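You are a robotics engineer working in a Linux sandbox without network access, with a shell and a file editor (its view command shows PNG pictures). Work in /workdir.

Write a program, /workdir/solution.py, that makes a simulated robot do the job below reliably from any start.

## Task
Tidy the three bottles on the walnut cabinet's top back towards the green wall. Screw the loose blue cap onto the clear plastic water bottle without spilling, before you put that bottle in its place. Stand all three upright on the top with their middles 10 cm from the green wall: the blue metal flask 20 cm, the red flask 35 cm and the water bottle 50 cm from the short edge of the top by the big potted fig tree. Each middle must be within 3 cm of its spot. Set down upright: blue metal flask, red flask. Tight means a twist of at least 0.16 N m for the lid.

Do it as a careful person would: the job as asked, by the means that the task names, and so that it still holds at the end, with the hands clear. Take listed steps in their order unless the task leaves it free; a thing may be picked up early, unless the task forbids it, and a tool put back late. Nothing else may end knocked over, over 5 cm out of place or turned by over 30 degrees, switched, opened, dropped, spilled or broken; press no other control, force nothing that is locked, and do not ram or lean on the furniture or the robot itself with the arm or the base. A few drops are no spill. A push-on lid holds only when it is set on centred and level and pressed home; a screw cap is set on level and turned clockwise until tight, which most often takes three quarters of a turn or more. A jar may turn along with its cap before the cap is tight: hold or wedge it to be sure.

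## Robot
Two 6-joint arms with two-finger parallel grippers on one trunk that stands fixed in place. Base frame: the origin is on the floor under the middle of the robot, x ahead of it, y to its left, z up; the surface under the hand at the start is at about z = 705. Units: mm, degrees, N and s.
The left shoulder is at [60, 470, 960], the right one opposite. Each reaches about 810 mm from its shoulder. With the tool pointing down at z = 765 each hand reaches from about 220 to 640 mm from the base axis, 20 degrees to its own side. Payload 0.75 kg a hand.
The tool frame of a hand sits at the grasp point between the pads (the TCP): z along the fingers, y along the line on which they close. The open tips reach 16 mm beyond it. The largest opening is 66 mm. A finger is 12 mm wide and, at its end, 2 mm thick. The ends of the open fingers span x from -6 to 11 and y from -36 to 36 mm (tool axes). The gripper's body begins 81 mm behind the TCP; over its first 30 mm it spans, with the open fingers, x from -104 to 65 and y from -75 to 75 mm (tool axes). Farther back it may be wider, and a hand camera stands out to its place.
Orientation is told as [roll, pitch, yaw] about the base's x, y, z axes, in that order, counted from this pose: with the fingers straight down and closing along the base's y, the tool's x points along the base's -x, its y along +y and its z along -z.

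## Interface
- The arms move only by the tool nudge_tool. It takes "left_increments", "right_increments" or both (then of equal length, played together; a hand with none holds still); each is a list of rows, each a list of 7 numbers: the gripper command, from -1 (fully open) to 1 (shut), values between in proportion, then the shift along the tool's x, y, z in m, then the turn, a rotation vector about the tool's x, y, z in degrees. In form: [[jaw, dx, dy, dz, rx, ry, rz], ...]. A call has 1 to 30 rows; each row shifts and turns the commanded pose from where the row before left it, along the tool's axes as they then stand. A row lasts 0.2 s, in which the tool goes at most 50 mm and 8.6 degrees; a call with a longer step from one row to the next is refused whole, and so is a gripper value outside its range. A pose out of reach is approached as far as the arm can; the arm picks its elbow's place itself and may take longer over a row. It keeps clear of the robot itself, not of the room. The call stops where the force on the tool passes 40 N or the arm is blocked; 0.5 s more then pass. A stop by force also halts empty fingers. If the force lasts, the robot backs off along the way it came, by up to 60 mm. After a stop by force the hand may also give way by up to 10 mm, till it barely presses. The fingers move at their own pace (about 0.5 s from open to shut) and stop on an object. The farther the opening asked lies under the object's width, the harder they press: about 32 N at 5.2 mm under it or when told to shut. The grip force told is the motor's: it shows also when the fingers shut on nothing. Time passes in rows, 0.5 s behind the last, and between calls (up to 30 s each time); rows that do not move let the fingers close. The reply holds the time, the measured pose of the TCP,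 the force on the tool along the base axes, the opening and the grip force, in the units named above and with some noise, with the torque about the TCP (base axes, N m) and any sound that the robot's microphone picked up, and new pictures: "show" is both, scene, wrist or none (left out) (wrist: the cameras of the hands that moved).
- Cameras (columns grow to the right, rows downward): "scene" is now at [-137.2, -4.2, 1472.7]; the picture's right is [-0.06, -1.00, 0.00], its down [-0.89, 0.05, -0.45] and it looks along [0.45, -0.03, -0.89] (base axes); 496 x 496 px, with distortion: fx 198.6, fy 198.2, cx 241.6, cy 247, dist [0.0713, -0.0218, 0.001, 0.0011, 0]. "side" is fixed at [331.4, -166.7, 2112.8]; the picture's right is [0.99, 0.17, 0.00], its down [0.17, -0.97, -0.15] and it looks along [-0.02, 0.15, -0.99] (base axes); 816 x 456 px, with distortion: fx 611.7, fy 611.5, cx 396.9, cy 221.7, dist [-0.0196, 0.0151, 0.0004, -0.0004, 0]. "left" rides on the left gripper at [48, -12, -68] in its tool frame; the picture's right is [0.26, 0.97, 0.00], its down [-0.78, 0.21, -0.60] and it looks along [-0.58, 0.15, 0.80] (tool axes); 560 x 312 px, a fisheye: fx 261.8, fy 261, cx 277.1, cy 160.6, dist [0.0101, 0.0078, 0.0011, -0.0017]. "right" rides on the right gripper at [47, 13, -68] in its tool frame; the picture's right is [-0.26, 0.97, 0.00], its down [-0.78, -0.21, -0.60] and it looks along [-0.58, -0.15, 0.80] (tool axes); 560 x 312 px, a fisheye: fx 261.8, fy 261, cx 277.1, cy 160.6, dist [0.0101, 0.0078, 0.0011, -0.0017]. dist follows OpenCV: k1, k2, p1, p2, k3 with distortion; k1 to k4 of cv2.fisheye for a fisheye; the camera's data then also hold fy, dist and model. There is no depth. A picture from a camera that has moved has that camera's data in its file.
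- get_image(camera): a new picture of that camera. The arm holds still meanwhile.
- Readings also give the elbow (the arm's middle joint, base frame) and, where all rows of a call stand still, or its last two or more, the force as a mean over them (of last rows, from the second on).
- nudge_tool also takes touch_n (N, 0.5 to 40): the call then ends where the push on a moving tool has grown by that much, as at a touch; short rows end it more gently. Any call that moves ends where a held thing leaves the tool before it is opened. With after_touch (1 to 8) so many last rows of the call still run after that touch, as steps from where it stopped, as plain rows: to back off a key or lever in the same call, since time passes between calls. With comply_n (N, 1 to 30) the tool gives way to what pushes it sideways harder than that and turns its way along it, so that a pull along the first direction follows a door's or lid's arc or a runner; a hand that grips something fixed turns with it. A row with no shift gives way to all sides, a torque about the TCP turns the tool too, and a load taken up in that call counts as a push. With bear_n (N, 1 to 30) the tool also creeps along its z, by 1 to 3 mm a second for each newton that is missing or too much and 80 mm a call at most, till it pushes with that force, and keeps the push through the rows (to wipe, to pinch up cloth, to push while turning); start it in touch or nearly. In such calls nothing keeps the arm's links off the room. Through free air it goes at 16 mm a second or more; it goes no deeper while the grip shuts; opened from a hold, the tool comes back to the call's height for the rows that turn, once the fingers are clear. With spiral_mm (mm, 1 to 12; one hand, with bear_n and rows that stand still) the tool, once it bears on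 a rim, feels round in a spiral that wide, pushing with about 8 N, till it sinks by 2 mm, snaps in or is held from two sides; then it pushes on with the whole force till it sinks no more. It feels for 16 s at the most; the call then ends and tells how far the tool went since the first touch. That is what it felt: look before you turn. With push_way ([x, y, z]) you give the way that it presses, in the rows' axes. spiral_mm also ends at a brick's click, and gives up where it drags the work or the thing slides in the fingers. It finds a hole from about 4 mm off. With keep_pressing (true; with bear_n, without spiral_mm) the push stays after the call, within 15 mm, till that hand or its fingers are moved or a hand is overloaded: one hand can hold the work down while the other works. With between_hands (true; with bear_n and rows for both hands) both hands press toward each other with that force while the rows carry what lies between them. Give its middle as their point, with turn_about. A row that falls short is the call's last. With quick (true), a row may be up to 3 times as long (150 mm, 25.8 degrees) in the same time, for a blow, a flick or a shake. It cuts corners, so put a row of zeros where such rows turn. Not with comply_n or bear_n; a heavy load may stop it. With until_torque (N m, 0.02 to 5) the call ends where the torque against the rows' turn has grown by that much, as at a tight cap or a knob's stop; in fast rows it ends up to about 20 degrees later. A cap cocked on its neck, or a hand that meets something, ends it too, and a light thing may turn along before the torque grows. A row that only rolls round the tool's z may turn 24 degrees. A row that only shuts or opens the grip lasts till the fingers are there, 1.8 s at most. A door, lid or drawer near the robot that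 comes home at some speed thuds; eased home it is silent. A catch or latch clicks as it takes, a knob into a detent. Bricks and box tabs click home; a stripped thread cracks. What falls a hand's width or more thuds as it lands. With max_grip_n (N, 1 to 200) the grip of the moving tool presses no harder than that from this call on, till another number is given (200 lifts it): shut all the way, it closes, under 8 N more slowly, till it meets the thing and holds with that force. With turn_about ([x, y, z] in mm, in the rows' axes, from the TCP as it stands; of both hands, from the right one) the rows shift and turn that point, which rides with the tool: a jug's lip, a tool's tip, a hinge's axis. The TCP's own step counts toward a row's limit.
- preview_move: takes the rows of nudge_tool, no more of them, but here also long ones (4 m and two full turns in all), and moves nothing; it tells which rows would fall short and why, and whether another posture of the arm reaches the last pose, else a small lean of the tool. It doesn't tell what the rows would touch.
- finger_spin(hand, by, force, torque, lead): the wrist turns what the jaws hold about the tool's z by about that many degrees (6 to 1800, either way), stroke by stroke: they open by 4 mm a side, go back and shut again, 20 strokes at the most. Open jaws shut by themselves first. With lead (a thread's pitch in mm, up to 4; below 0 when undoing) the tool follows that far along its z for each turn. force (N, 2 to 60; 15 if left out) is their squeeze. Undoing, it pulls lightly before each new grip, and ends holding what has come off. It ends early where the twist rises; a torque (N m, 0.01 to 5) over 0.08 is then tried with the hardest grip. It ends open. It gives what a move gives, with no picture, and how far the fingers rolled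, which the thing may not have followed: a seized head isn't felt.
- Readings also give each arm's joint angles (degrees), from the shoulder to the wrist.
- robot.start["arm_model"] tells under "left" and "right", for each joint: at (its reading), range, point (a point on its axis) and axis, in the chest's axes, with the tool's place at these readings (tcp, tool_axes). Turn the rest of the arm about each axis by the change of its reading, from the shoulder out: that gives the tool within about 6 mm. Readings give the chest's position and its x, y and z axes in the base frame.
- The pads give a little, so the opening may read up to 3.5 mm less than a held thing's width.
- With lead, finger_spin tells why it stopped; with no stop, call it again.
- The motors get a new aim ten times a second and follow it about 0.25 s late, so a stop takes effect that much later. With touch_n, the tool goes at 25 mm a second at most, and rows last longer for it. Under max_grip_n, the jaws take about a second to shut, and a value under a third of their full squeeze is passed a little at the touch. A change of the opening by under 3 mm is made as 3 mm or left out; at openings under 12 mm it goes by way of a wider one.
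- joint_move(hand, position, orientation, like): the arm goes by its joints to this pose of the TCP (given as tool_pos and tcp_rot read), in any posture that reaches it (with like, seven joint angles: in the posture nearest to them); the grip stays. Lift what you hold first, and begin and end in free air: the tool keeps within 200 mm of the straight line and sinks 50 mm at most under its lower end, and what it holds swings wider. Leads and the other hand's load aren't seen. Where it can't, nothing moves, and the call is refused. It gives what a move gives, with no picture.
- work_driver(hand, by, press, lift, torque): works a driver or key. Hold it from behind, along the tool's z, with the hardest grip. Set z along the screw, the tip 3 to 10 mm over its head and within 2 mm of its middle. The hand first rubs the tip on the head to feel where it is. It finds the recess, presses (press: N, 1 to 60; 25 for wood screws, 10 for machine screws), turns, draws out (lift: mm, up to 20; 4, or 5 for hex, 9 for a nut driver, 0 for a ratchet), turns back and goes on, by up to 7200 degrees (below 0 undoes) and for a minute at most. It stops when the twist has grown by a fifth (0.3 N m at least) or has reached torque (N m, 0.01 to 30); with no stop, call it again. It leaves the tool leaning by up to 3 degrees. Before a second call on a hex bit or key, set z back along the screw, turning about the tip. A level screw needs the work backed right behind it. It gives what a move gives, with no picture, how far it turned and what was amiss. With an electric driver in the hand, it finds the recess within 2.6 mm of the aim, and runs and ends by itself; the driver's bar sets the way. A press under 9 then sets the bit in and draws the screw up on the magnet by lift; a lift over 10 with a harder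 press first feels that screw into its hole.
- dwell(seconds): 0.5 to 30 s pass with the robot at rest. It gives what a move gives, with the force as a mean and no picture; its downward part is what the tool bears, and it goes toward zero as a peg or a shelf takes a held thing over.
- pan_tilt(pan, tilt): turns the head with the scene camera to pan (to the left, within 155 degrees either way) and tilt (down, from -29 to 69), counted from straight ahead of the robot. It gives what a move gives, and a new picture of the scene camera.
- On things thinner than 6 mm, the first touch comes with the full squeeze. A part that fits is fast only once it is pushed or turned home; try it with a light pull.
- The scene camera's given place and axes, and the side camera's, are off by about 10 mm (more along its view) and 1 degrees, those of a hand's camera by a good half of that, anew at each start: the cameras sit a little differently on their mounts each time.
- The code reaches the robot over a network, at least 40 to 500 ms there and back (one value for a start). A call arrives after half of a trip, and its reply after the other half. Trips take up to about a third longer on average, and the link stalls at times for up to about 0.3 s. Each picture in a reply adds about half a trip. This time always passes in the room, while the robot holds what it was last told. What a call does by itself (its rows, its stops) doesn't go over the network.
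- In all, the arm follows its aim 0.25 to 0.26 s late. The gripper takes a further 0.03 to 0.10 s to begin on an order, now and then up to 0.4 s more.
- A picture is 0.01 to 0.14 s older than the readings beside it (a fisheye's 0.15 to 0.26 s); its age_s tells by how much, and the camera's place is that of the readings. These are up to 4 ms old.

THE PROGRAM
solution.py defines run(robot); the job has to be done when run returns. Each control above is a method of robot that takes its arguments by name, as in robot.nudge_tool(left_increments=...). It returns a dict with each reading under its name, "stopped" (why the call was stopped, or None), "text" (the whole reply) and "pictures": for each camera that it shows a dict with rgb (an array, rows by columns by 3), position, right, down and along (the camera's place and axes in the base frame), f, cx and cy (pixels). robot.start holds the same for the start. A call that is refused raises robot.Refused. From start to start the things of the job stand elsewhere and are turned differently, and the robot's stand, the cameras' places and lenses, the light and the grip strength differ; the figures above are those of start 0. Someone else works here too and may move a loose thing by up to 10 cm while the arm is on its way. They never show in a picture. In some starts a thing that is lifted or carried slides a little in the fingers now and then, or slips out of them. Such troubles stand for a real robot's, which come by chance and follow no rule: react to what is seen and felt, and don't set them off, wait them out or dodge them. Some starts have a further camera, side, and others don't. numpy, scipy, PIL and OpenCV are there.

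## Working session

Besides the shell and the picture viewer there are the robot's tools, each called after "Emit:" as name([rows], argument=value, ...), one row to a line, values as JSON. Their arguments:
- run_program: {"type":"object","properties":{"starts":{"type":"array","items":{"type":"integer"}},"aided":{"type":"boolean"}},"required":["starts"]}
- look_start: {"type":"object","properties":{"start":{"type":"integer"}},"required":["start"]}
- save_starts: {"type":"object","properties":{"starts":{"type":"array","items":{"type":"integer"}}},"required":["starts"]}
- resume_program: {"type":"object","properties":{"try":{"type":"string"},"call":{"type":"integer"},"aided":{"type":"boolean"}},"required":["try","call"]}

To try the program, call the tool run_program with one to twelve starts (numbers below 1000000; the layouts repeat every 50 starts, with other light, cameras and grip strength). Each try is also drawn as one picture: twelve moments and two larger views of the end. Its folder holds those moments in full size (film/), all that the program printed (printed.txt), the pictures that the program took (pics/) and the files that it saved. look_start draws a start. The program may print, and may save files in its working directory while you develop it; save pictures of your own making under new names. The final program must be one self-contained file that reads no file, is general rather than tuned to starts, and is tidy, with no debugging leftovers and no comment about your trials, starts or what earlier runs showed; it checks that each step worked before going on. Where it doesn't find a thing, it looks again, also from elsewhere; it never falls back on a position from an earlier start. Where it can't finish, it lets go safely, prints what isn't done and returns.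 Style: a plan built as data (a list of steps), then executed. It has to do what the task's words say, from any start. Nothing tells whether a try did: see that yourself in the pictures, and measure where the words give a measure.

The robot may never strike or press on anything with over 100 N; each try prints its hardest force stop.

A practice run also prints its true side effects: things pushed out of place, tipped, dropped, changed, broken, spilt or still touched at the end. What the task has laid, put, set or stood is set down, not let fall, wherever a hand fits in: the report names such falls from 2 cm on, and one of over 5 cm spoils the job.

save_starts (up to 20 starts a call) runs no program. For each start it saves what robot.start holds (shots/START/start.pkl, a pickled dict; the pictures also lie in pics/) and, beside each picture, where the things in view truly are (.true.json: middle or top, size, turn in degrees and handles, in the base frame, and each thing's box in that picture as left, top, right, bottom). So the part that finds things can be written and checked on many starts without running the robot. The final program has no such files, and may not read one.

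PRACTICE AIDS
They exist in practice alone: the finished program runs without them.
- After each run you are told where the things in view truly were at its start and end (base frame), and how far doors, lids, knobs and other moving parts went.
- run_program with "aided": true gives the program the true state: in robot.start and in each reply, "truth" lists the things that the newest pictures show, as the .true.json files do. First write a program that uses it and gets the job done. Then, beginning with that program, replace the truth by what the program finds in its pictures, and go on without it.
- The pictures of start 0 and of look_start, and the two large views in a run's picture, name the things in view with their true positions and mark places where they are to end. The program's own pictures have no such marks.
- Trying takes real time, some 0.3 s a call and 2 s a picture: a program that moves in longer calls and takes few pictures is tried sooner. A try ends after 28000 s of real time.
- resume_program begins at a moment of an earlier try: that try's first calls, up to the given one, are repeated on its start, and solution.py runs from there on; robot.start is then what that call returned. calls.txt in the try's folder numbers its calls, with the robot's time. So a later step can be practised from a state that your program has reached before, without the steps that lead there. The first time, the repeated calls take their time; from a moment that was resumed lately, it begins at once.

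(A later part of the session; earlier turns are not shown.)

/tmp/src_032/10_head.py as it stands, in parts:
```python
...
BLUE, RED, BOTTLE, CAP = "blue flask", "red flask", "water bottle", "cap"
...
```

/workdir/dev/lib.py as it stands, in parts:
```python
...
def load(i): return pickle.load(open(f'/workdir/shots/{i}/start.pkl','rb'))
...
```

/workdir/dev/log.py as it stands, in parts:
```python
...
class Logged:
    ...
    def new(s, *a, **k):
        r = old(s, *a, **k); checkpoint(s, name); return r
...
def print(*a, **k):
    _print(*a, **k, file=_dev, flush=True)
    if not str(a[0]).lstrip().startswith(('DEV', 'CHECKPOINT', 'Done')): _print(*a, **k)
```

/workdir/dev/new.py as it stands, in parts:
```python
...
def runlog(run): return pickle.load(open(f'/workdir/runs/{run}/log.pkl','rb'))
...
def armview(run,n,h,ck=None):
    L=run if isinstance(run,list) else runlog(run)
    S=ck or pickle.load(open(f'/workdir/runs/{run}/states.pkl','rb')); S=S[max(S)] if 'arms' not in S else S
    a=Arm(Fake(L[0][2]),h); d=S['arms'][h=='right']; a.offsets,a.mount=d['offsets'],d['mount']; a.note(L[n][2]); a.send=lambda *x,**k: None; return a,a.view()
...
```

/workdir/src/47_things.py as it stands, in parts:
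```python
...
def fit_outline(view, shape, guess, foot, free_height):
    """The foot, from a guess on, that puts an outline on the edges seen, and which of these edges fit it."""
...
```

View /tmp/m.png

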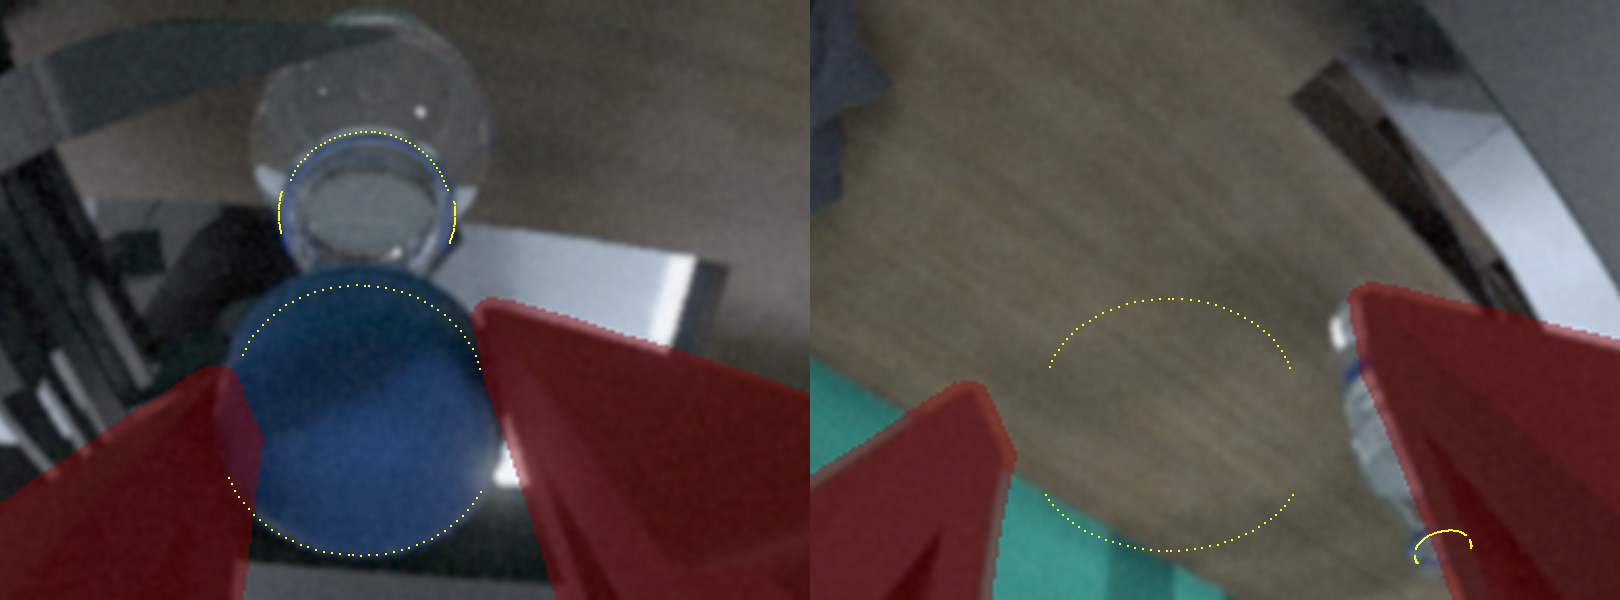

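```bash
cd /workdir; cat > /tmp/cp.py <<'E'
exec(open('/workdir/dev/new.py').read())
import re
data=[]
for run in sorted(glob.glob('/workdir/runs/029*')+glob.glob('/workdir/runs/03[02-9]*')):
    r=run.split('/')[-1]
    T=open(run+('/dev.txt' if os.path.exists(run+'/dev.txt') else '/printed.txt')).read()
    if 'DEV far' not in T: continue
    L=runlog(r); SS=pickle.load(open(run+'/states.pkl','rb'))
    n0=int(re.findall(r'CHECKPOINT (\d+) fetch_cap',T)[0]); S=SS[n0]; n1=min([n for n in SS if n>n0])
    out=[]
    for n in range(n0,n1):
        if 'right' in (L[n][2].get('pictures') or {}) and L[n][2]['right_opening']<40:
            a,v=armview(L,n,'right',S); out.append((n,v.__dict__,a.tcp,a.axes))
    data.append((r,S['arms'][1]['hold']['foot'],S['arms'][1]['hold']['tcp'],S['room'][0],out[:4]))
pickle.dump(data,open('/tmp/caps.pkl','wb'))
E
python3 /tmp/cp.py; cat > /tmp/cq.py <<'E'
exec(open('/workdir/dev/new.py').read())
import io,contextlib
np.set_printoptions(precision=1,suppress=True,linewidth=250)
def mk(d):
    v=object.__new__(View); v.__dict__.update(d); return v
for r,hf,htcp,corner,out in pickle.load(open('/tmp/caps.pkl','rb')):
    s=''
    for n,d,tcp,axes in out[:3]:
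        v=mk(d); f=tcp+axes@hf
        g,fit_=fit_outline(v,CAP,f,f,1.0)
        s+=' | %s %d/%d'%(axes.T@(g-tcp),fit_.sum(),len(fit_))
    print(r[-11:],hf,'tcp-top %.1f'%(htcp[2]-corner[2]),s)
E
python3 /tmp/cq.py
```

```text
029_start1 [ 1.8 -0.  20. ] tcp-top 18.3  | [ 1.2 -0.9 18.4] 62/62 | [ 1.1 -1.  18.6] 58/60
029_start2 [ 0.3  0.4 20.3] tcp-top 17.6  | [ 0.2 -0.9 18.8] 63/63 | [ 0.  -1.1 19.2] 57/58 | [ 1.9 -0.1 16.9] 33/51
029_start4 [ 0.3 -0.9 21.2] tcp-top 19.6  | [-1.  -1.1 19.3] 56/58 | [-0.1 -0.4 21.2] 25/30
029_start5 [-0.5 -1.3 20.2] tcp-top 19.6  | [-2.4 -0.8 18.7] 62/66 | [ 1.2  0.  16.1] 14/31 | [-0.3  2.  20.2] 30/33
029_start6 [ 0.3 -0.7 20. ] tcp-top 16.1  | [-0.6 -1.2 19.4] 57/61 | [-0.4 -0.7 18.9] 48/53
029_start7 [ 0.6 -1.4 20.7] tcp-top 16.5  | [-0.3 -0.9 19.2] 63/63 | [-0.3 -0.8 19.3] 59/62
030_start10 [ 0.8  0.2 20.2] tcp-top 16.8  | [-0.2 -0.7 18.6] 59/59 | [ 2.4  0.5 15.8] 37/55
030_start11 [-0.4 -1.  20.1] tcp-top 17.0  | [-0.7 -1.  19.3] 60/60 | [-0.6 -0.8 19.2] 48/54
030_start12 [-1.6  0.9 20.3] tcp-top 18.1  | [-2.3 -0.7 19. ] 68/69 | [-3.6 -0.6 19.8] 62/63
030_start13 [-0.2 -0.4 20.3] tcp-top 18.7  | [-1.4 -1.4 20. ] 54/58 | [-1.  -1.1 19.7] 37/43
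030_start8 [ 1.  -0.8 19.8] tcp-top 18.3  | [ 0.4 -0.6 18.7] 65/66 | [ 0.3 -0.5 18.8] 62/64
030_start9 [ 0.5 -1.9 20. ] tcp-top 17.8  | [-0.3 -0.8 19.5] 66/66 | [-0.4 -0.7 19.5] 56/60 | [-0.3 -0.6 19.2] 58/61
032_start14 [ 0.5 -0.1 19.4] tcp-top 16.2  | [-0.  -0.6 19. ] 65/65 | [-0.2 -0.7 19.1] 60/61
032_start17 [ 0.3 -0.9 21. ] tcp-top 19.8  | [-0.6 -1.2 19.3] 55/63 | [-0.7 -1.1 19.8] 56/57 | [-1.2 -1.3 20.3] 49/52
032_start18 [ 1.   0.4 20.1] tcp-top 18.8  | [ 0.7 -0.7 18.6] 60/60 | [ 0.6 -0.7 18.9] 58/60
032_start19 [-0.4 -0.7 20.4] tcp-top 19.2  | [ 0.7 -0.8 18.3] 59/59 | [ 0.4 -1.  19. ] 52/53
032_start20 [-1.1  0.  19.7] tcp-top 17.4  | [-0.8 -0.7 17.9] 60/61 | [-1.1 -0.9 18.3] 56/57
032_start21 [-0.2 -0.  20.1] tcp-top 16.7  | [-0.2 -0.5 18.4] 63/67 | [-0.3 -0.6 18.4] 59/61
032_start22 [ 0.1  0.7 19.9] tcp-top 17.8  | [-0.6 -0.6 17.5] 62/65 | [ 1.   1.  18.9] 19/29 | [-0.2  0.2 19.2] 33/38
033_start15 [-1.5 -1.  20.5] tcp-top 19.1  | [-1.3 -0.9 19. ] 56/61 | [-1.5 -1.2 19.7] 58/60
033_start23 [-0.2 -0.1 19.5] tcp-top 18.3  | [-0.6 -0.6 18.3] 64/66 | [-0.9 -0.7 18.6] 59/60
033_start25 [-0.4 -0.3 19.7] tcp-top 17.9  | [-0.9 -0.4 18.7] 66/66 | [-1.  -0.4 18.7] 60/62
033_start26 [-0.1 -1.9 20.3] tcp-top 19.0  | [-0.5 -0.8 19.1] 59/61 | [-0.5 -0.8 19. ] 55/55
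033_start27 [-1.1 -1.2 19.7] tcp-top 18.4  | [-0.9 -0.9 19.3] 64/64 | [-1.1 -1.  19.5] 56/57
033_start28 [ 0.8 -1.1 19.7] tcp-top 17.7  | [-0.1 -0.8 18.2] 62/64 | [-0.  -0.6 18.1] 41/45
033_start29 [ 1.2  0.2 19.4] tcp-top 16.5  | [ 0.6 -0.6 17.9] 65/66 | [ 0.5 -0.6 17.9] 53/55
033_start30 [ 1.6  0.  20.1] tcp-top 17.5  | [ 0.7 -0.7 18.6] 63/64 | [ 3.   0.7 17.9] 28/37
034_start31 [-0.7 -0.6 20. ] tcp-top 18.2  | [-0.9 -0.6 18.9] 64/68 | [-0.9 -0.4 18.8] 62/63
034_start32 [ 0.2 -0.3 19.9] tcp-top 18.3  | [-0.1 -0.5 19. ] 63/67 | [ 0.  -0.3 18.8] 59/60
034_start33 [ 0.7 -1.3 20.1] tcp-top 17.5  | [ 0.6 -0.6 18.7] 63/63 | [ 0.5 -0.5 18.7] 64/65 | [ 0.3 -0.7 18.8] 53/58
034_start34 [ 0.  -0.7 19.4] tcp-top 17.1  | [-0.4 -0.7 18.6] 58/61 | [-0.5 -0.8 18.6] 57/58
35_start119 [ 1.6 -0.7 20.2] tcp-top 18.9  | [ 1.  -0.9 19.3] 58/58 | [ 0.6 -0.7 20. ] 55/57
35_start204 [-0.1 -1.4 19.8] tcp-top 18.4  | [-0.  -0.8 18.4] 58/60 | [-0.3 -0.8 18.7] 53/55
035_start35 [ 0.1 -0.4 20.3] tcp-top 18.0  | [ 0.8 -0.8 18.2] 60/60 | [ 0.8 -1.  18.5] 49/56
035_start36 [ 0.4 -0.  19.9] tcp-top 16.9  | [-1.2 -0.4 18.8] 66/66 | [ 2.   0.1 15.4] 31/49
35_start360 [-1.  -0.9 20.3] tcp-top 16.6  | [-1.2 -0.7 18.7] 65/65 | [-1.5 -0.9 19.1] 58/60
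035_start37 [-0.4 -1.3 20. ] tcp-top 17.8  | [-0.5 -0.6 18.6] 64/69 | [-1.  -1.  19.6] 56/59
035_start38 [-0.2 -0.7 20.1] tcp-top 18.1  | [-0.9 -0.8 18.6] 62/62 | [-0.9 -0.6 18.7] 58/59
035_start39 [-1.2  0.4 20.6] tcp-top 17.3  | [-1.2 -0.9 18.8] 61/63 | [-2.  -1.6 20.2] 49/54
35_start414 [-0.8  0.4 19.3] tcp-top 15.6  | [-0.7 -0.5 17.9] 57/59 | [-1.2 -0.7 18.6] 61/61
35_start572 [ 0.7  0.2 19.5] tcp-top 17.1  | [ 0.4 -0.5 18.3] 65/66 | [ 0.1 -0.7 18.7] 57/59
```

```bash
cd /workdir && ls && wc -l src/*.py && cat mk.sh && cat src/80_cap.py src/90_plan.py
```

```text
__pycache__
dev
mk.sh
pics
runs
shots
solution.py
src
start0
summ.py
   29 src/10_head.py
  131 src/20_geom.py
   76 src/30_space.py
  131 src/40_cam.py
   95 src/45_lines.py
  128 src/47_things.py
  205 src/50_arm.py
   85 src/55_cal.py
  152 src/70_job.py
  224 src/75_carry.py
  172 src/78_room.py
  139 src/80_cap.py
   76 src/90_plan.py
 1643 total
#!/bin/bash
cd /workdir; if [ -z "$1" ]; then cat src/*.py | grep -v "^ *print('DEV" > solution.py; else cat src/*.py dev/log.py "$@" > solution.py; fi; python3 -m py_compile solution.py
# ---------------------------------------------------------------- capping

NECK_TOP = 211.0        # height of the cap's lower rim above the bottle's foot, when it bears on the mouth
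SINKING = 6.0           # how far it goes over the neck until it meets the thread
THREAD_PITCH = 4.0
SNUG_TWIST, FIRM_TWIST = 0.2, 0.38       # N m, with the wrist's own friction


class Capper(Arranger):
    """Screws the cap on with the right hand while the left one holds the bottle."""

    def take_hold(self, station):
        """Grip the bottle's shoulder from the side."""
        left, axes, foot = self.left, aim(station.heading, HOLD_PITCH), self.room.foot(station.xy)
        self.rest(self.right)
        left.grip(Arm.FULL_OPENING)
        self.travel(left, left.links.solve(at(foot, SAFE_Z_FROM_THE_SIDE), axes, -1))
        self.glance(left)
        left.glide(at(foot, HOLD_Z + 75), axes, within=3)
        foot = from_the_side(left.view(), foot)
        print('DEV side foot #%d' % len(self.robot.log), foot, station.xy)
        if foot is None:
            raise Trouble("the bottle is not in front of the left hand")
        if not left.descend(at(foot, HOLD_Z), axes, 15, 6):
            raise Trouble("the fingers did not get round the bottle")
        left.glide(at(foot, HOLD_Z), axes, 5, within=1.2)
        left.grip(0)
        print('DEV hold', left.opening, left.tcp - at(foot, HOLD_Z), left.reading('force'))
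        left.relax()
        self.room.things[BOTTLE] = foot[:2]
        if not 25 < left.opening < 63:
            raise Trouble("the bottle is not in the left hand")

    def over_neck(self):
        """Tool axes for the right hand above the bottle, with its wrist wound back."""
        return aim(bearing(self.room.foot(self.room.things[BOTTLE]) - self.right.links.shoulder), 90, -150)

    def fetch_cap(self):
        """Take the cap from above and lift it clear."""
        right = self.right
        heading, _, gap = self.best_heading(right, CAP, self.room.things[CAP], 90)
        if gap < 5:
            raise Trouble("there is no room to take the cap")
        self.pick(right, CAP, aim(heading, 90))
        right.glide(right.tcp + LIFT * UP, right.axes, 5)
        self.check_hold(right)
        right.glide(at(right.tcp, SAFE_Z + 15), right.axes, 25)

    def cap_and_neck(self, foot, reach, free_height):
        """From one picture, learn how the cap sits in the right hand; gives its foot and the bottle's, or None."""
        right = self.right
        self.check_hold(right)
        view = right.view()
        cap = measure(view, CAP, right.held_foot, 5)
        if cap is not None:
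            right.hold.foot = right.axes.T @ (cap - right.tcp)
        view.cover(right.held_foot + RADIUS[CAP] * level(np.arange(0, 360, 30)), 2)
        return cap, measure(view, RING, foot, reach, free_height)

    def seat_cap(self):
        """Set the cap onto the neck, with light tries round the spot where it is seen to fit."""
        right, axes, foot = self.right, self.over_neck(), self.room.foot(self.room.things[BOTTLE])
        self.travel(right, right.reach(at(foot, SAFE_Z + 18), axes))
        cap, foot = self.cap_and_neck(foot, 16, 2.0)
        print('DEV far #%d' % (len(self.robot.log) - 1), right.hold.foot, foot)
        if cap is None:
            raise Trouble("the cap does not sit well in the right hand")
        if foot is None:
            raise Trouble("the bottle's neck is not under the right hand")

        def tcp(height, offset):
            return foot + offset + height * UP - axes @ right.hold.foot

        offsets = around(np.zeros(3), 4, 0.25)
        chance = np.exp(-np.sum(offsets ** 2, 1) / 3)
        offset, drift, seated = np.zeros(3), np.zeros(3), foot[2] + NECK_TOP - SINKING / 2
        right.glide(tcp(NECK_TOP + 17, offset), axes, 10)
        for _ in range(16):
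            right.glide(tcp(NECK_TOP + 9, offset), axes, 4, within=1.5)
            _, seen = self.cap_and_neck(foot, 5, 0.2)
            foot = foot if seen is None else seen
            offset = offsets[((cdist(offsets, offsets) < 0.9) @ chance).argmax()]
            right.glide(tcp(NECK_TOP + 5, offset - drift), axes, 2, within=0.5)
            print('DEV hover #%d' % (len(self.robot.log) - 1), seen, 'offset', offset, 'drift', drift, 'at', right.tcp - tcp(0, 0))
            for height in (NECK_TOP - 2, NECK_TOP - 8):
                right.follow(right.line(tcp(height, offset - drift), axes), 2, trust=0)
                print('DEV   peck', right.tcp - tcp(0, 0), right.reading('force'))
            if right.held_foot[2] < seated:
                return
            seated = max(seated + 0.25, right.held_foot[2] - 0.7 * SINKING)
            _, seen = self.cap_and_neck(foot, 5, 0.2)
            landed = at(right.held_foot - (foot if seen is None else seen), 0)
            print('DEV   landed #%d' % (len(self.robot.log) - 1), landed, right.hold.foot, seen)
            chance[apart(offsets, landed) < 1.1] *= 0.15
            drift = np.clip(drift + 0.5 * (landed - offset), -2, 2)
            foot = at(foot, foot[2] + np.clip(right.held_foot[2] - NECK_TOP - foot[2], -1.5, 1.5))
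            right.glide(right.tcp + 5 * UP, axes, 4)
        raise Trouble("the cap does not go onto the neck")

    def wind_back(self):
        """Take a new grip on the cap with the wrist wound back."""
        right, pivot = self.right, self.right.hold.foot
        right.grip(GRASPS[CAP].opening)
        right.twist(-150 - right.q[5], pivot, 0)
        right.grip(0)
        self.check_hold(right)

    def screw_cap(self):
        """Turn the seated cap clockwise until it is firm, or until it has long been snug and slips in a grip."""
        right, pivot = self.right, self.right.hold.foot
        turned, twist, snug = 0.0, 0.0, 0.0
        while twist < FIRM_TWIST and snug < 50:
            if turned > 900:
                raise Trouble("the cap does not get tight")
            if right.q[5] > 158:
                self.wind_back()
            step = 5 if twist > SNUG_TWIST / 2 else 15
            twist = right.twist(step, pivot, THREAD_PITCH)
            turned += step
            snug = snug + step if twist > SNUG_TWIST else 0
            self.check_hold(right)
        print('DEV screwed', turned, twist, snug)
        if turned - snug < 120:
            right.twist(-turned, pivot, THREAD_PITCH)
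            raise Trouble("the cap jams on the neck")
        right.relax()
        self.room.things[BOTTLE] = right.held_foot[:2]
        self.loose.remove(CAP)
        del self.room.things[CAP]

    def put_cap_back(self):
        """Bring the held cap back to just above where it was taken."""
        right, hold = self.right, self.right.hold
        if right.tcp[2] > hold.tcp[2] + 2 * LIFT:
            right.glide(at(right.tcp, SAFE_Z + 15), right.axes, 6)
            self.travel(right, right.reach(at(hold.tcp, SAFE_Z + 15), hold.axes))
            right.glide(hold.tcp + LIFT * UP, hold.axes, within=3)


# ---------------------------------------------------------------- the job

NEAR_ENOUGH = 15.0      # from its spot, for a thing to be left alone
TRIES = 8


class Job(Capper):
    """The steps of the plan. Each starts from a fresh look and may be repeated."""

    def cap_bottle(self):
        if CAP in self.loose:
            self.survey()
            self.take_hold(self.make_room())
            self.fetch_cap()
            self.seat_cap()
            self.screw_cap()
        self.free_hands()

    def off_its_spot(self, name):
        return apart(self.room.things[name], self.room.goal(name)) > NEAR_ENOUGH

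    def stand(self, *names):
        """Bring things to their spots, one after the other, until a look shows them all there."""
        for _ in range(8):
            self.survey()
            name = next(filter(self.off_its_spot, names), None)
            if not name:
                return
            self.move(self.next_for_placing(name))
        raise Trouble(f"the {name} does not stay on its spot")

    def free_hands(self):
        """Set down whatever is held, and take both hands clear."""
        for arm in (self.right, self.left):
            if arm.hold and arm.shut and arm.opening > 8 and arm.hold.name in self.loose:
                if arm.hold.name == CAP:
                    self.put_cap_back()
                self.set_down(arm)
            self.let_go(arm)
            self.rest(arm)

    def attempt(self, action, *arguments):
        """Do something; say what went wrong if it fails."""
        try:
            action(self, *arguments)
        except (Trouble, self.robot.Refused, ValueError) as trouble:
            print(f"Trouble: {trouble}.")
            print('DEV trouble at #%d' % (len(self.robot.log) - 1), traceback.format_exc().count('File'), [l.split(' in ')[-1] for l in traceback.format_exc().splitlines() if 'File' in l])
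            return False
        return True

    def carry_out(self, action, arguments):
        """Try a step until it works, freeing the hands after each failure."""
        for _ in range(TRIES):
            if self.attempt(action, *arguments):
                return True
            if self.room and not any(self.attempt(Job.free_hands) for _ in range(3)):
                break
        return False


PLAN = [("find the wall and the top's short edge", Job.calibrate),
        ("screw the cap onto the water bottle", Job.cap_bottle),
        ("stand the blue flask on its spot", Job.stand, BLUE),
        ("stand the red flask on its spot", Job.stand, RED),
        ("stand the water bottle on its spot", Job.stand, BOTTLE),
        ("check the whole row", Job.stand, BLUE, RED, BOTTLE)]


def run(robot):
    job = Job(robot)
    for number, (title, action, *arguments) in enumerate(PLAN):
        if not job.carry_out(action, arguments):
            print("Not done: " + "; ".join(step[0] for step in PLAN[number:]) + ".")
            return
        print(f"Done: {title}.")
```

```bash
cd /workdir && cat src/47_things.py src/50_arm.py
```

```text
# ---------------------------------------------------------------- the things in pictures

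RING, CAPPED = "neck ring", "cap on the bottle"
RING_HEIGHT = 199.0
CAP_HEIGHT_WHEN_TIGHT = 203.5       # of the cap's lower rim above the bottle's foot

# Parts of each thing's outline: (kind, colour, radius and height, and for a side a second such pair).
SHAPES = {name: [("side", name, 33.1, 90, 33.1, 215), ("far", "black", 32.6, 222), ("near", "black", 33, 219.8)]
          for name in FLASKS}
SHAPES[BOTTLE] = [("side", "clear", 32, 15, 32, 125), ("side", "clear", 30, 135, 15, 185), ("near", "clear", 32, 3)]
SHAPES[CAP] = [("far", CAP, 15.7, 12.6), ("near", CAP, 15.9, 0.3)]
SHAPES[RING] = [("flank", "ring", 16.2, RING_HEIGHT + 2), ("near", "ring", 15.5, RING_HEIGHT - 1)]
SHAPES[CAPPED] = [("far", CAP, 15.7, CAP_HEIGHT_WHEN_TIGHT + 12.6), ("near", "ring", 16, RING_HEIGHT - 2)]
ARCS = {"near": (0, 70), "flank": (75, 105), "far": (105, 180)}     # degrees round from the eye's side


def outline(part, feet, eye, grow=0.0, count=16):
    """Points on a part of the outline of things standing at `feet`, as seen from the eye."""
    kind, _, *sizes = part
    radii, heights = np.linspace(sizes[:2], sizes[-2:], count).T
    if kind == "side":
        angles = np.degrees(np.arccos(np.minimum(radii / apart(eye, feet)[..., None], 0.98)))
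    else:
        angles = np.linspace(*ARCS[kind], count)
    headings = np.radians(bearing(eye - feet)[..., None] + angles * (-1) ** np.arange(count))
    outward = np.stack([np.cos(headings), np.sin(headings), np.zeros_like(headings)], -1)
    return feet[..., None, :] + (radii + grow)[:, None] * outward + heights[:, None] * UP


def likeness(view, shape, feet, band):
    """How well things at `feet` match a picture: their colour just inside the outline and not outside.

    A flask's black top counts only where nothing else shows in place of its body.
    """
    total, belief = 0.0, 1.0
    for part in SHAPES[shape]:
        own = view.colours[part[1]].astype(np.float32)
        against = view.wood | view.wall | (part[0] == "side") & (view.colours[RED] | view.colours[BLUE])
        against &= ~view.colours[part[1]]
        inner, outer = (view.project(outline(part, feet, view.eye, grow)) for grow in (-band, band))
        inside = np.nan_to_num(sample((own - 0.5 * against) * view.free, inner)).mean(-1)
        outside = np.nan_to_num(sample(own * view.free, outer)).mean(-1)
        if part[1] == "black":
            total = total + 0.5 * belief * (inside - outside)
        else:
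            total, belief = total + inside - outside, np.clip(1 + 4 * inside, 0, 1)
    return total / 2


def best_place(views, shape, feet, band):
    scores = sum(likeness(view, shape, feet, band) for view in views)
    return feet[scores.argmax()], scores.max()


def around(foot, reach, step):
    return foot + block((-reach, reach), (-reach, reach), (0, 0), (int(2 * reach / step) + 1,) * 2 + (1,))


def search(views, name, room):
    """The place on the top where a thing most likely stands, roughly, and its likeness there."""
    feet = block((15, TABLE_DEPTH), (15, 850), (0, 0), (54, 120, 1))
    feet = room.corner - feet @ about(2, room.yaw).T
    foot, _ = best_place(views, name, feet[feet[:, 0] > PLATE_FRONT], 8)
    return best_place(views, name, around(foot, 12, 1.5), 6)


def edges_near(view, shape, foot, span):
    """Points of an outline (from its foot), the edges seen within `span` pixels of them, and their normals."""
    found = []
    for part in SHAPES[shape]:
        rim, wider = (outline(part, foot, view.eye, grow, 40) for grow in (0, 0.1))
        pixels = view.project(rim)
        along = UP if part[0] == "side" else np.cross(UP, wider - rim)
        normals = unit(view.project(rim + 0.1 * unit(along)) - pixels)[:, ::-1] * [1, -1]
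        normals *= np.sign(np.sum(normals * (view.project(wider) - pixels), 1))[:, None]
        edges, strength = view.snap(pixels, normals, span, blue=part[1] in (CAP, "ring"))
        keep = view.shows(pixels) & (strength > 2.5)
        found.append((rim[keep] - foot, edges[keep], normals[keep]))
    return [np.vstack(column) for column in zip(*found)]


def fit_outline(view, shape, guess, foot, free_height):
    """The foot, from a guess on, that puts an outline on the edges seen, and which of these edges fit it."""
    for span in (5, 3, 2):
        points, edges, normals = edges_near(view, shape, guess, span)
        if len(points) < 20:
            return guess, np.zeros(1, bool)

        def residuals(x):
            misses = np.sum((view.project(x + points) - edges) * normals, 1)
            return np.r_[(x - foot) / [30, 30, free_height], misses / 1.5]

        guess, errors, _ = fit(residuals, guess, 3, 0.5)
    return guess, np.abs(errors) < 0.8


def measure(view, shape, foot, reach, free_height=3.0):
    """The exact foot of a thing that stands near `foot`, from its edges in a close picture; or None."""
    guess, score = best_place([view], shape, around(foot, reach, 1.0), 1.2 if shape == RING else 2.5)
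    away = unit(guess + SHAPES[shape][-1][-1] * UP - view.eye)
    depths = (0, -3, 3, -7) if shape in FLASKS else (0,)
    exact, fitting = max((fit_outline(view, shape, guess + depth * away, foot, free_height) for depth in depths),
                         key=lambda found: found[1].sum())
    print('DEV measure', shape, [round(float(score), 2)], fitting.sum(), len(fitting), end='; ')
    return exact if score > 0.12 and fitting.sum() >= 20 and fitting.mean() > 0.55 else None


def from_the_side(view, foot):
    """The bottle's foot, from the blue ring round its neck as seen from beside it; or None."""
    rows, columns = np.nonzero(view.colours["ring"] & view.free)
    rays = view.directions(np.stack([columns, rows], -1)) @ view.axes.T
    ahead, distance = bearing(foot - view.eye), apart(foot, view.eye)
    headings = wrap(bearing(rays) - ahead)
    rise = view.eye[2] - foot[2] + (distance - 8) * rays[:, 2] / np.linalg.norm(rays[:, :2], axis=1)
    near = (np.abs(np.radians(headings)) * distance < 40) & (np.abs(rise - RING_HEIGHT) < 22)
    if near.sum() < 200:
        return None
    mask, blueness = np.zeros(view.free.shape, bool), view.blueness[rows, columns]
    mask[rows, columns] = near & (blueness > 0.5 * np.percentile(blueness[near], 85))
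    patch = ndimage.label(ndimage.binary_opening(mask, np.ones((5, 5))))[0][rows, columns]
    if not patch.any():
        return None
    first, last = np.percentile(headings[patch == np.bincount(patch[patch > 0]).argmax()], [0.5, 99.5])
    width = 2 * distance * np.sin(np.radians(last - first) / 2)
    print('DEV side', patch.astype(bool).sum(), round(width, 1), round(np.median(rise[patch > 0])), end='; ')
    return at(view.eye + distance * level(ahead + (first + last) / 2), foot[2]) if 22 < width < 40 else None


# ---------------------------------------------------------------- one arm

class Arm:
    """Moves one arm by its true joint angles, making up for reading errors, friction and load."""

    FULL_OPENING = 66.0
    STIFFNESS = np.array([0.75, 4.6, 4.0, 0.18, 0.65, 0.18])        # N m per degree
    DROOP = np.array([0, 0.9, 0.3, 0, 0.05, 0])                     # of a joint beyond its command
    FRICTION = np.array([0.2, 1.0, 0.4, 0.15, 0.2, 0.2])
    CLOSE_ENOUGH = np.array([0.04, 0.05, 0.06, 0.15, 0.12, 0.3])

    def __init__(self, robot, side):
        self.robot, self.side = robot, side
        self.links = Links(robot.start, side)
        self.offsets = np.zeros(6)          # true joint angles less the read ones
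        self.mount = None                   # the camera's eye and axes in the tool's axes
        self.load = 0.0                     # weight in the hand, N
        self.hold = None                    # what it has picked up
        self.jaw = -1.0
        # How far a joint's command leads the joint while it turns down (first row) or up (second row).
        self.lead = np.array([-self.FRICTION, self.FRICTION]) - self.DROOP
        self.note(robot.start)
        self.command = self.likely_command()

    def note(self, reply):
        self.reply = reply
        axes = Rotation.from_euler("xyz", self.reading("tcp_rot"), degrees=True).as_matrix() * [-1, 1, -1]
        self.read_pose = self.reading("tool_pos"), axes
        coarse = self.reading("joint angles")[Links.JOINTS]
        fine = self.links.solve(*self.read_pose, np.copysign(1, coarse[4]))
        self.read_q = fine if np.abs(fine - coarse).max() < 0.6 else coarse

    def likely_command(self):
        """The commanded pose under which the arm would rest where it is read to be."""
        return self.links.pose(self.read_q - self.DROOP + self.sag(self.read_q))

    def reading(self, name):
        return np.array(self.reply[f"{self.side}_{name}"], float)

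    @property
    def q(self):
        return self.read_q + self.offsets

    @property
    def tcp(self):
        return self.links.pose(self.q)[0]

    @property
    def axes(self):
        return self.links.pose(self.q)[1]

    @property
    def opening(self):
        return float(self.reading("opening"))

    @property
    def shut(self):
        return self.jaw > 0.9

    @property
    def held_foot(self):
        return self.tcp + self.axes @ self.hold.foot

    def hull(self):
        return arm_hull(self.links, self.q, self.opening)

    def camera(self):
        """True eye and axes of the hand camera."""
        return self.tcp + self.axes @ self.mount[0], self.axes @ self.mount[1]

    def send(self, rows, **options):
        """Play rows of nudge_tool and keep track of the commanded pose."""
        for first in range(0, len(rows), 30):
            part = [[self.jaw, *map(float, row)] for row in rows[first:first + 30]]
            self.note(self.robot.nudge_tool(**{f"{self.side}_increments": part}, **options))
            if self.reply["stopped"] or "out of reach" in self.reply["text"]:
                self.command = self.read_pose if self.reply["stopped"] else self.likely_command()
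                raise Trouble(f"the {self.side} arm was stopped: {self.reply['stopped'] or 'out of reach'}")
            for row in rows[first:first + 30]:
                tcp, axes = self.command
                self.command = tcp + axes @ row[:3] * 1000, axes @ turn(row[3:])

    def rows_to(self, commands):
        """Rows that take the commanded pose through the given joint commands."""
        rows, (tcp, axes) = [], self.command
        for next_tcp, next_axes in zip(*self.links.pose(commands)):
            spin = turn_vector(axes.T @ next_axes)
            count = int(max(np.linalg.norm(next_tcp - tcp) / 48, np.linalg.norm(spin) / 8.4)) + 1
            for k in range(count):
                shift = (axes @ turn(spin * k / count)).T @ (next_tcp - tcp) / count
                rows.append(np.r_[shift / 1000, spin / count])
            tcp, axes = next_tcp, next_axes
        return rows

    def levers(self, q):
        """Each joint's lever for an upward force at the TCP, in m."""
        rise = self.links.pose(q[..., None, :] + 0.01 * np.eye(6))[0][..., 2] - self.links.pose(q)[0][..., 2:]
        return rise / 1000 / np.radians(0.01)

    def sag(self, q):
        """How far the joints' commands have to lead to bear the load."""
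        return self.load * self.levers(q) / self.STIFFNESS

    def softness(self):
        """How far the hand gives way to an upward force, in mm per N."""
        return 1000 * np.sum(np.radians(self.levers(self.q) ** 2 / self.STIFFNESS))

    def follow(self, path, step=40.0, trust=20.0):
        """Go through true joint angles, at most `step` mm a row, and come to rest without strain.

        A miss of up to `trust` mm is put down to friction and is allowed for from then on.
        """
        path = np.vstack([self.q, path])
        still = np.abs(path - path[0]).max(0) < self.CLOSE_ENOUGH
        path[:, still] = path[0, still]
        fine = np.linspace(path[:-1], path[1:], 8, endpoint=False, axis=1).reshape(-1, 6)
        fine = np.vstack([fine, path[-1]])
        tcp, axes = self.links.pose(fine)
        spins = np.linalg.norm(turn_vector(np.swapaxes(axes[:-1], 1, 2) @ axes[1:]), axis=1)
        effort = np.max([np.linalg.norm(np.diff(tcp, axis=0), axis=1) / step, spins / min(7.5, step / 2),
                         np.abs(np.diff(fine, axis=0)).max(1) / 10], 0)
        points = evenly(fine, effort)
        way = np.sign(np.diff(points, axis=0))
        way = np.vstack([way[:1], way, way[-1:], np.zeros(6)])
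        points = np.vstack([points, points[-1], points[-1]])
        leads = self.lead.mean(0) + way * np.diff(self.lead, axis=0) / 2
        self.send(self.rows_to(points - self.offsets + leads + self.sag(points)))
        if np.linalg.norm(self.tcp - tcp[-1]) < trust:
            short = np.clip(path[-1] - self.q, -1, 1)
            for joint in np.nonzero(way[-2])[0]:
                self.lead[int(way[-2, joint] > 0), joint] += 0.7 * short[joint]

    def reach(self, tcp, axes):
        q = self.links.solve(np.asarray(tcp, float), axes, np.sign(self.q[4]))
        if np.isnan(q).any():
            raise Trouble(f"a pose is out of the {self.side} arm's reach")
        return q

    def line(self, tcp, axes):
        """Joint angles along a straight way from the present pose."""
        shares = np.linspace(0, 1, int(np.linalg.norm(tcp - self.tcp) / 15) + 2)[1:]
        spin = turn_vector(axes @ self.axes.T)
        return self.reach(self.tcp + shares[:, None] * (tcp - self.tcp),
                          np.array([turn(share * spin) @ self.axes for share in shares]))

    def glide(self, tcp, axes, step=15.0, within=None):
        """Go straight to a pose; with `within`, correct until the TCP is that near."""
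        for _ in range(6 if within else 1):
            self.follow(self.line(tcp, axes), step)
            if within and np.linalg.norm(self.tcp - tcp) < within:
                break

    def descend(self, tcp, axes, step, give):
        """Go straight down in steps; False if the hand stays more than `give` above a step, tried twice."""
        start = self.tcp
        for point in np.linspace(start, tcp, int(np.linalg.norm(tcp - start) / step) + 2)[1:]:
            lead = self.lead.copy()
            for _ in range(2):
                self.follow(self.line(point, axes), step / 2)
                print('DEV   down', point, self.tcp - point, self.reading('force'))
                if self.tcp[2] - point[2] < give:
                    break
            else:
                self.lead = lead
                return False
        return True

    def twist(self, angle, pivot, pitch):
        """Roll the hand about a point in its axes, following a thread; gives the twist that it then bears, N m."""
        count = int(abs(angle) / 5.01) + 1
        spin = np.array([0, 0, angle / count])
        shift = pivot - turn(spin) @ pivot + pitch * spin / 360
        self.send([np.r_[shift / 1000, spin]] * count + [np.zeros(6)])
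        lag = turn_vector(self.read_pose[1].T @ self.command[1])[2]
        print('DEV twist q6 %.1f lag %.2f Mz %.2f Fz %.1f' % (self.q[5], lag, self.reading("moment")[2], self.reading("force")[2]), self.tcp + self.axes @ pivot)
        return (lag * self.STIFFNESS[5] - self.reading("moment") @ self.axes[:, 2]) / 2

    def relax(self):
        """Stop straining against whatever the hand touches."""
        self.follow(self.q)

    def grip(self, opening, **options):
        """Open to a width, or shut with 0."""
        self.jaw = float(1 - 2 * opening / self.FULL_OPENING)
        self.send([np.zeros(6)] * 4, **options)

    def picture(self):
        """A new picture of the hand camera, placed in the tool's axes as the robot tells it."""
        self.send([np.zeros(6)], show="wrist")
        view, (tcp, axes) = View(self.reply["pictures"][self.side]), self.read_pose
        return view.placed(axes.T @ (view.eye - tcp), axes.T @ view.axes)

    def cover_fingers(self, view):
        """Mark the fingers and the lens's dark corners in a picture placed in the tool's axes."""
        for side in (-1, 1):
            view.cover((FINGER_OUTLINE + [0, self.opening / 2, 0]) * [1, side, 1], 3)
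        rows, columns = np.indices(view.free.shape)
        view.free = view.free & (np.hypot(columns - view.centre[0], rows - view.centre[1]) < 1.08 * view.focal[0])
        return view

    def view(self):
        """A new picture of the hand camera, at its true place in the room."""
        return self.cover_fingers(self.picture().placed(*self.mount)).placed(*self.camera())
```

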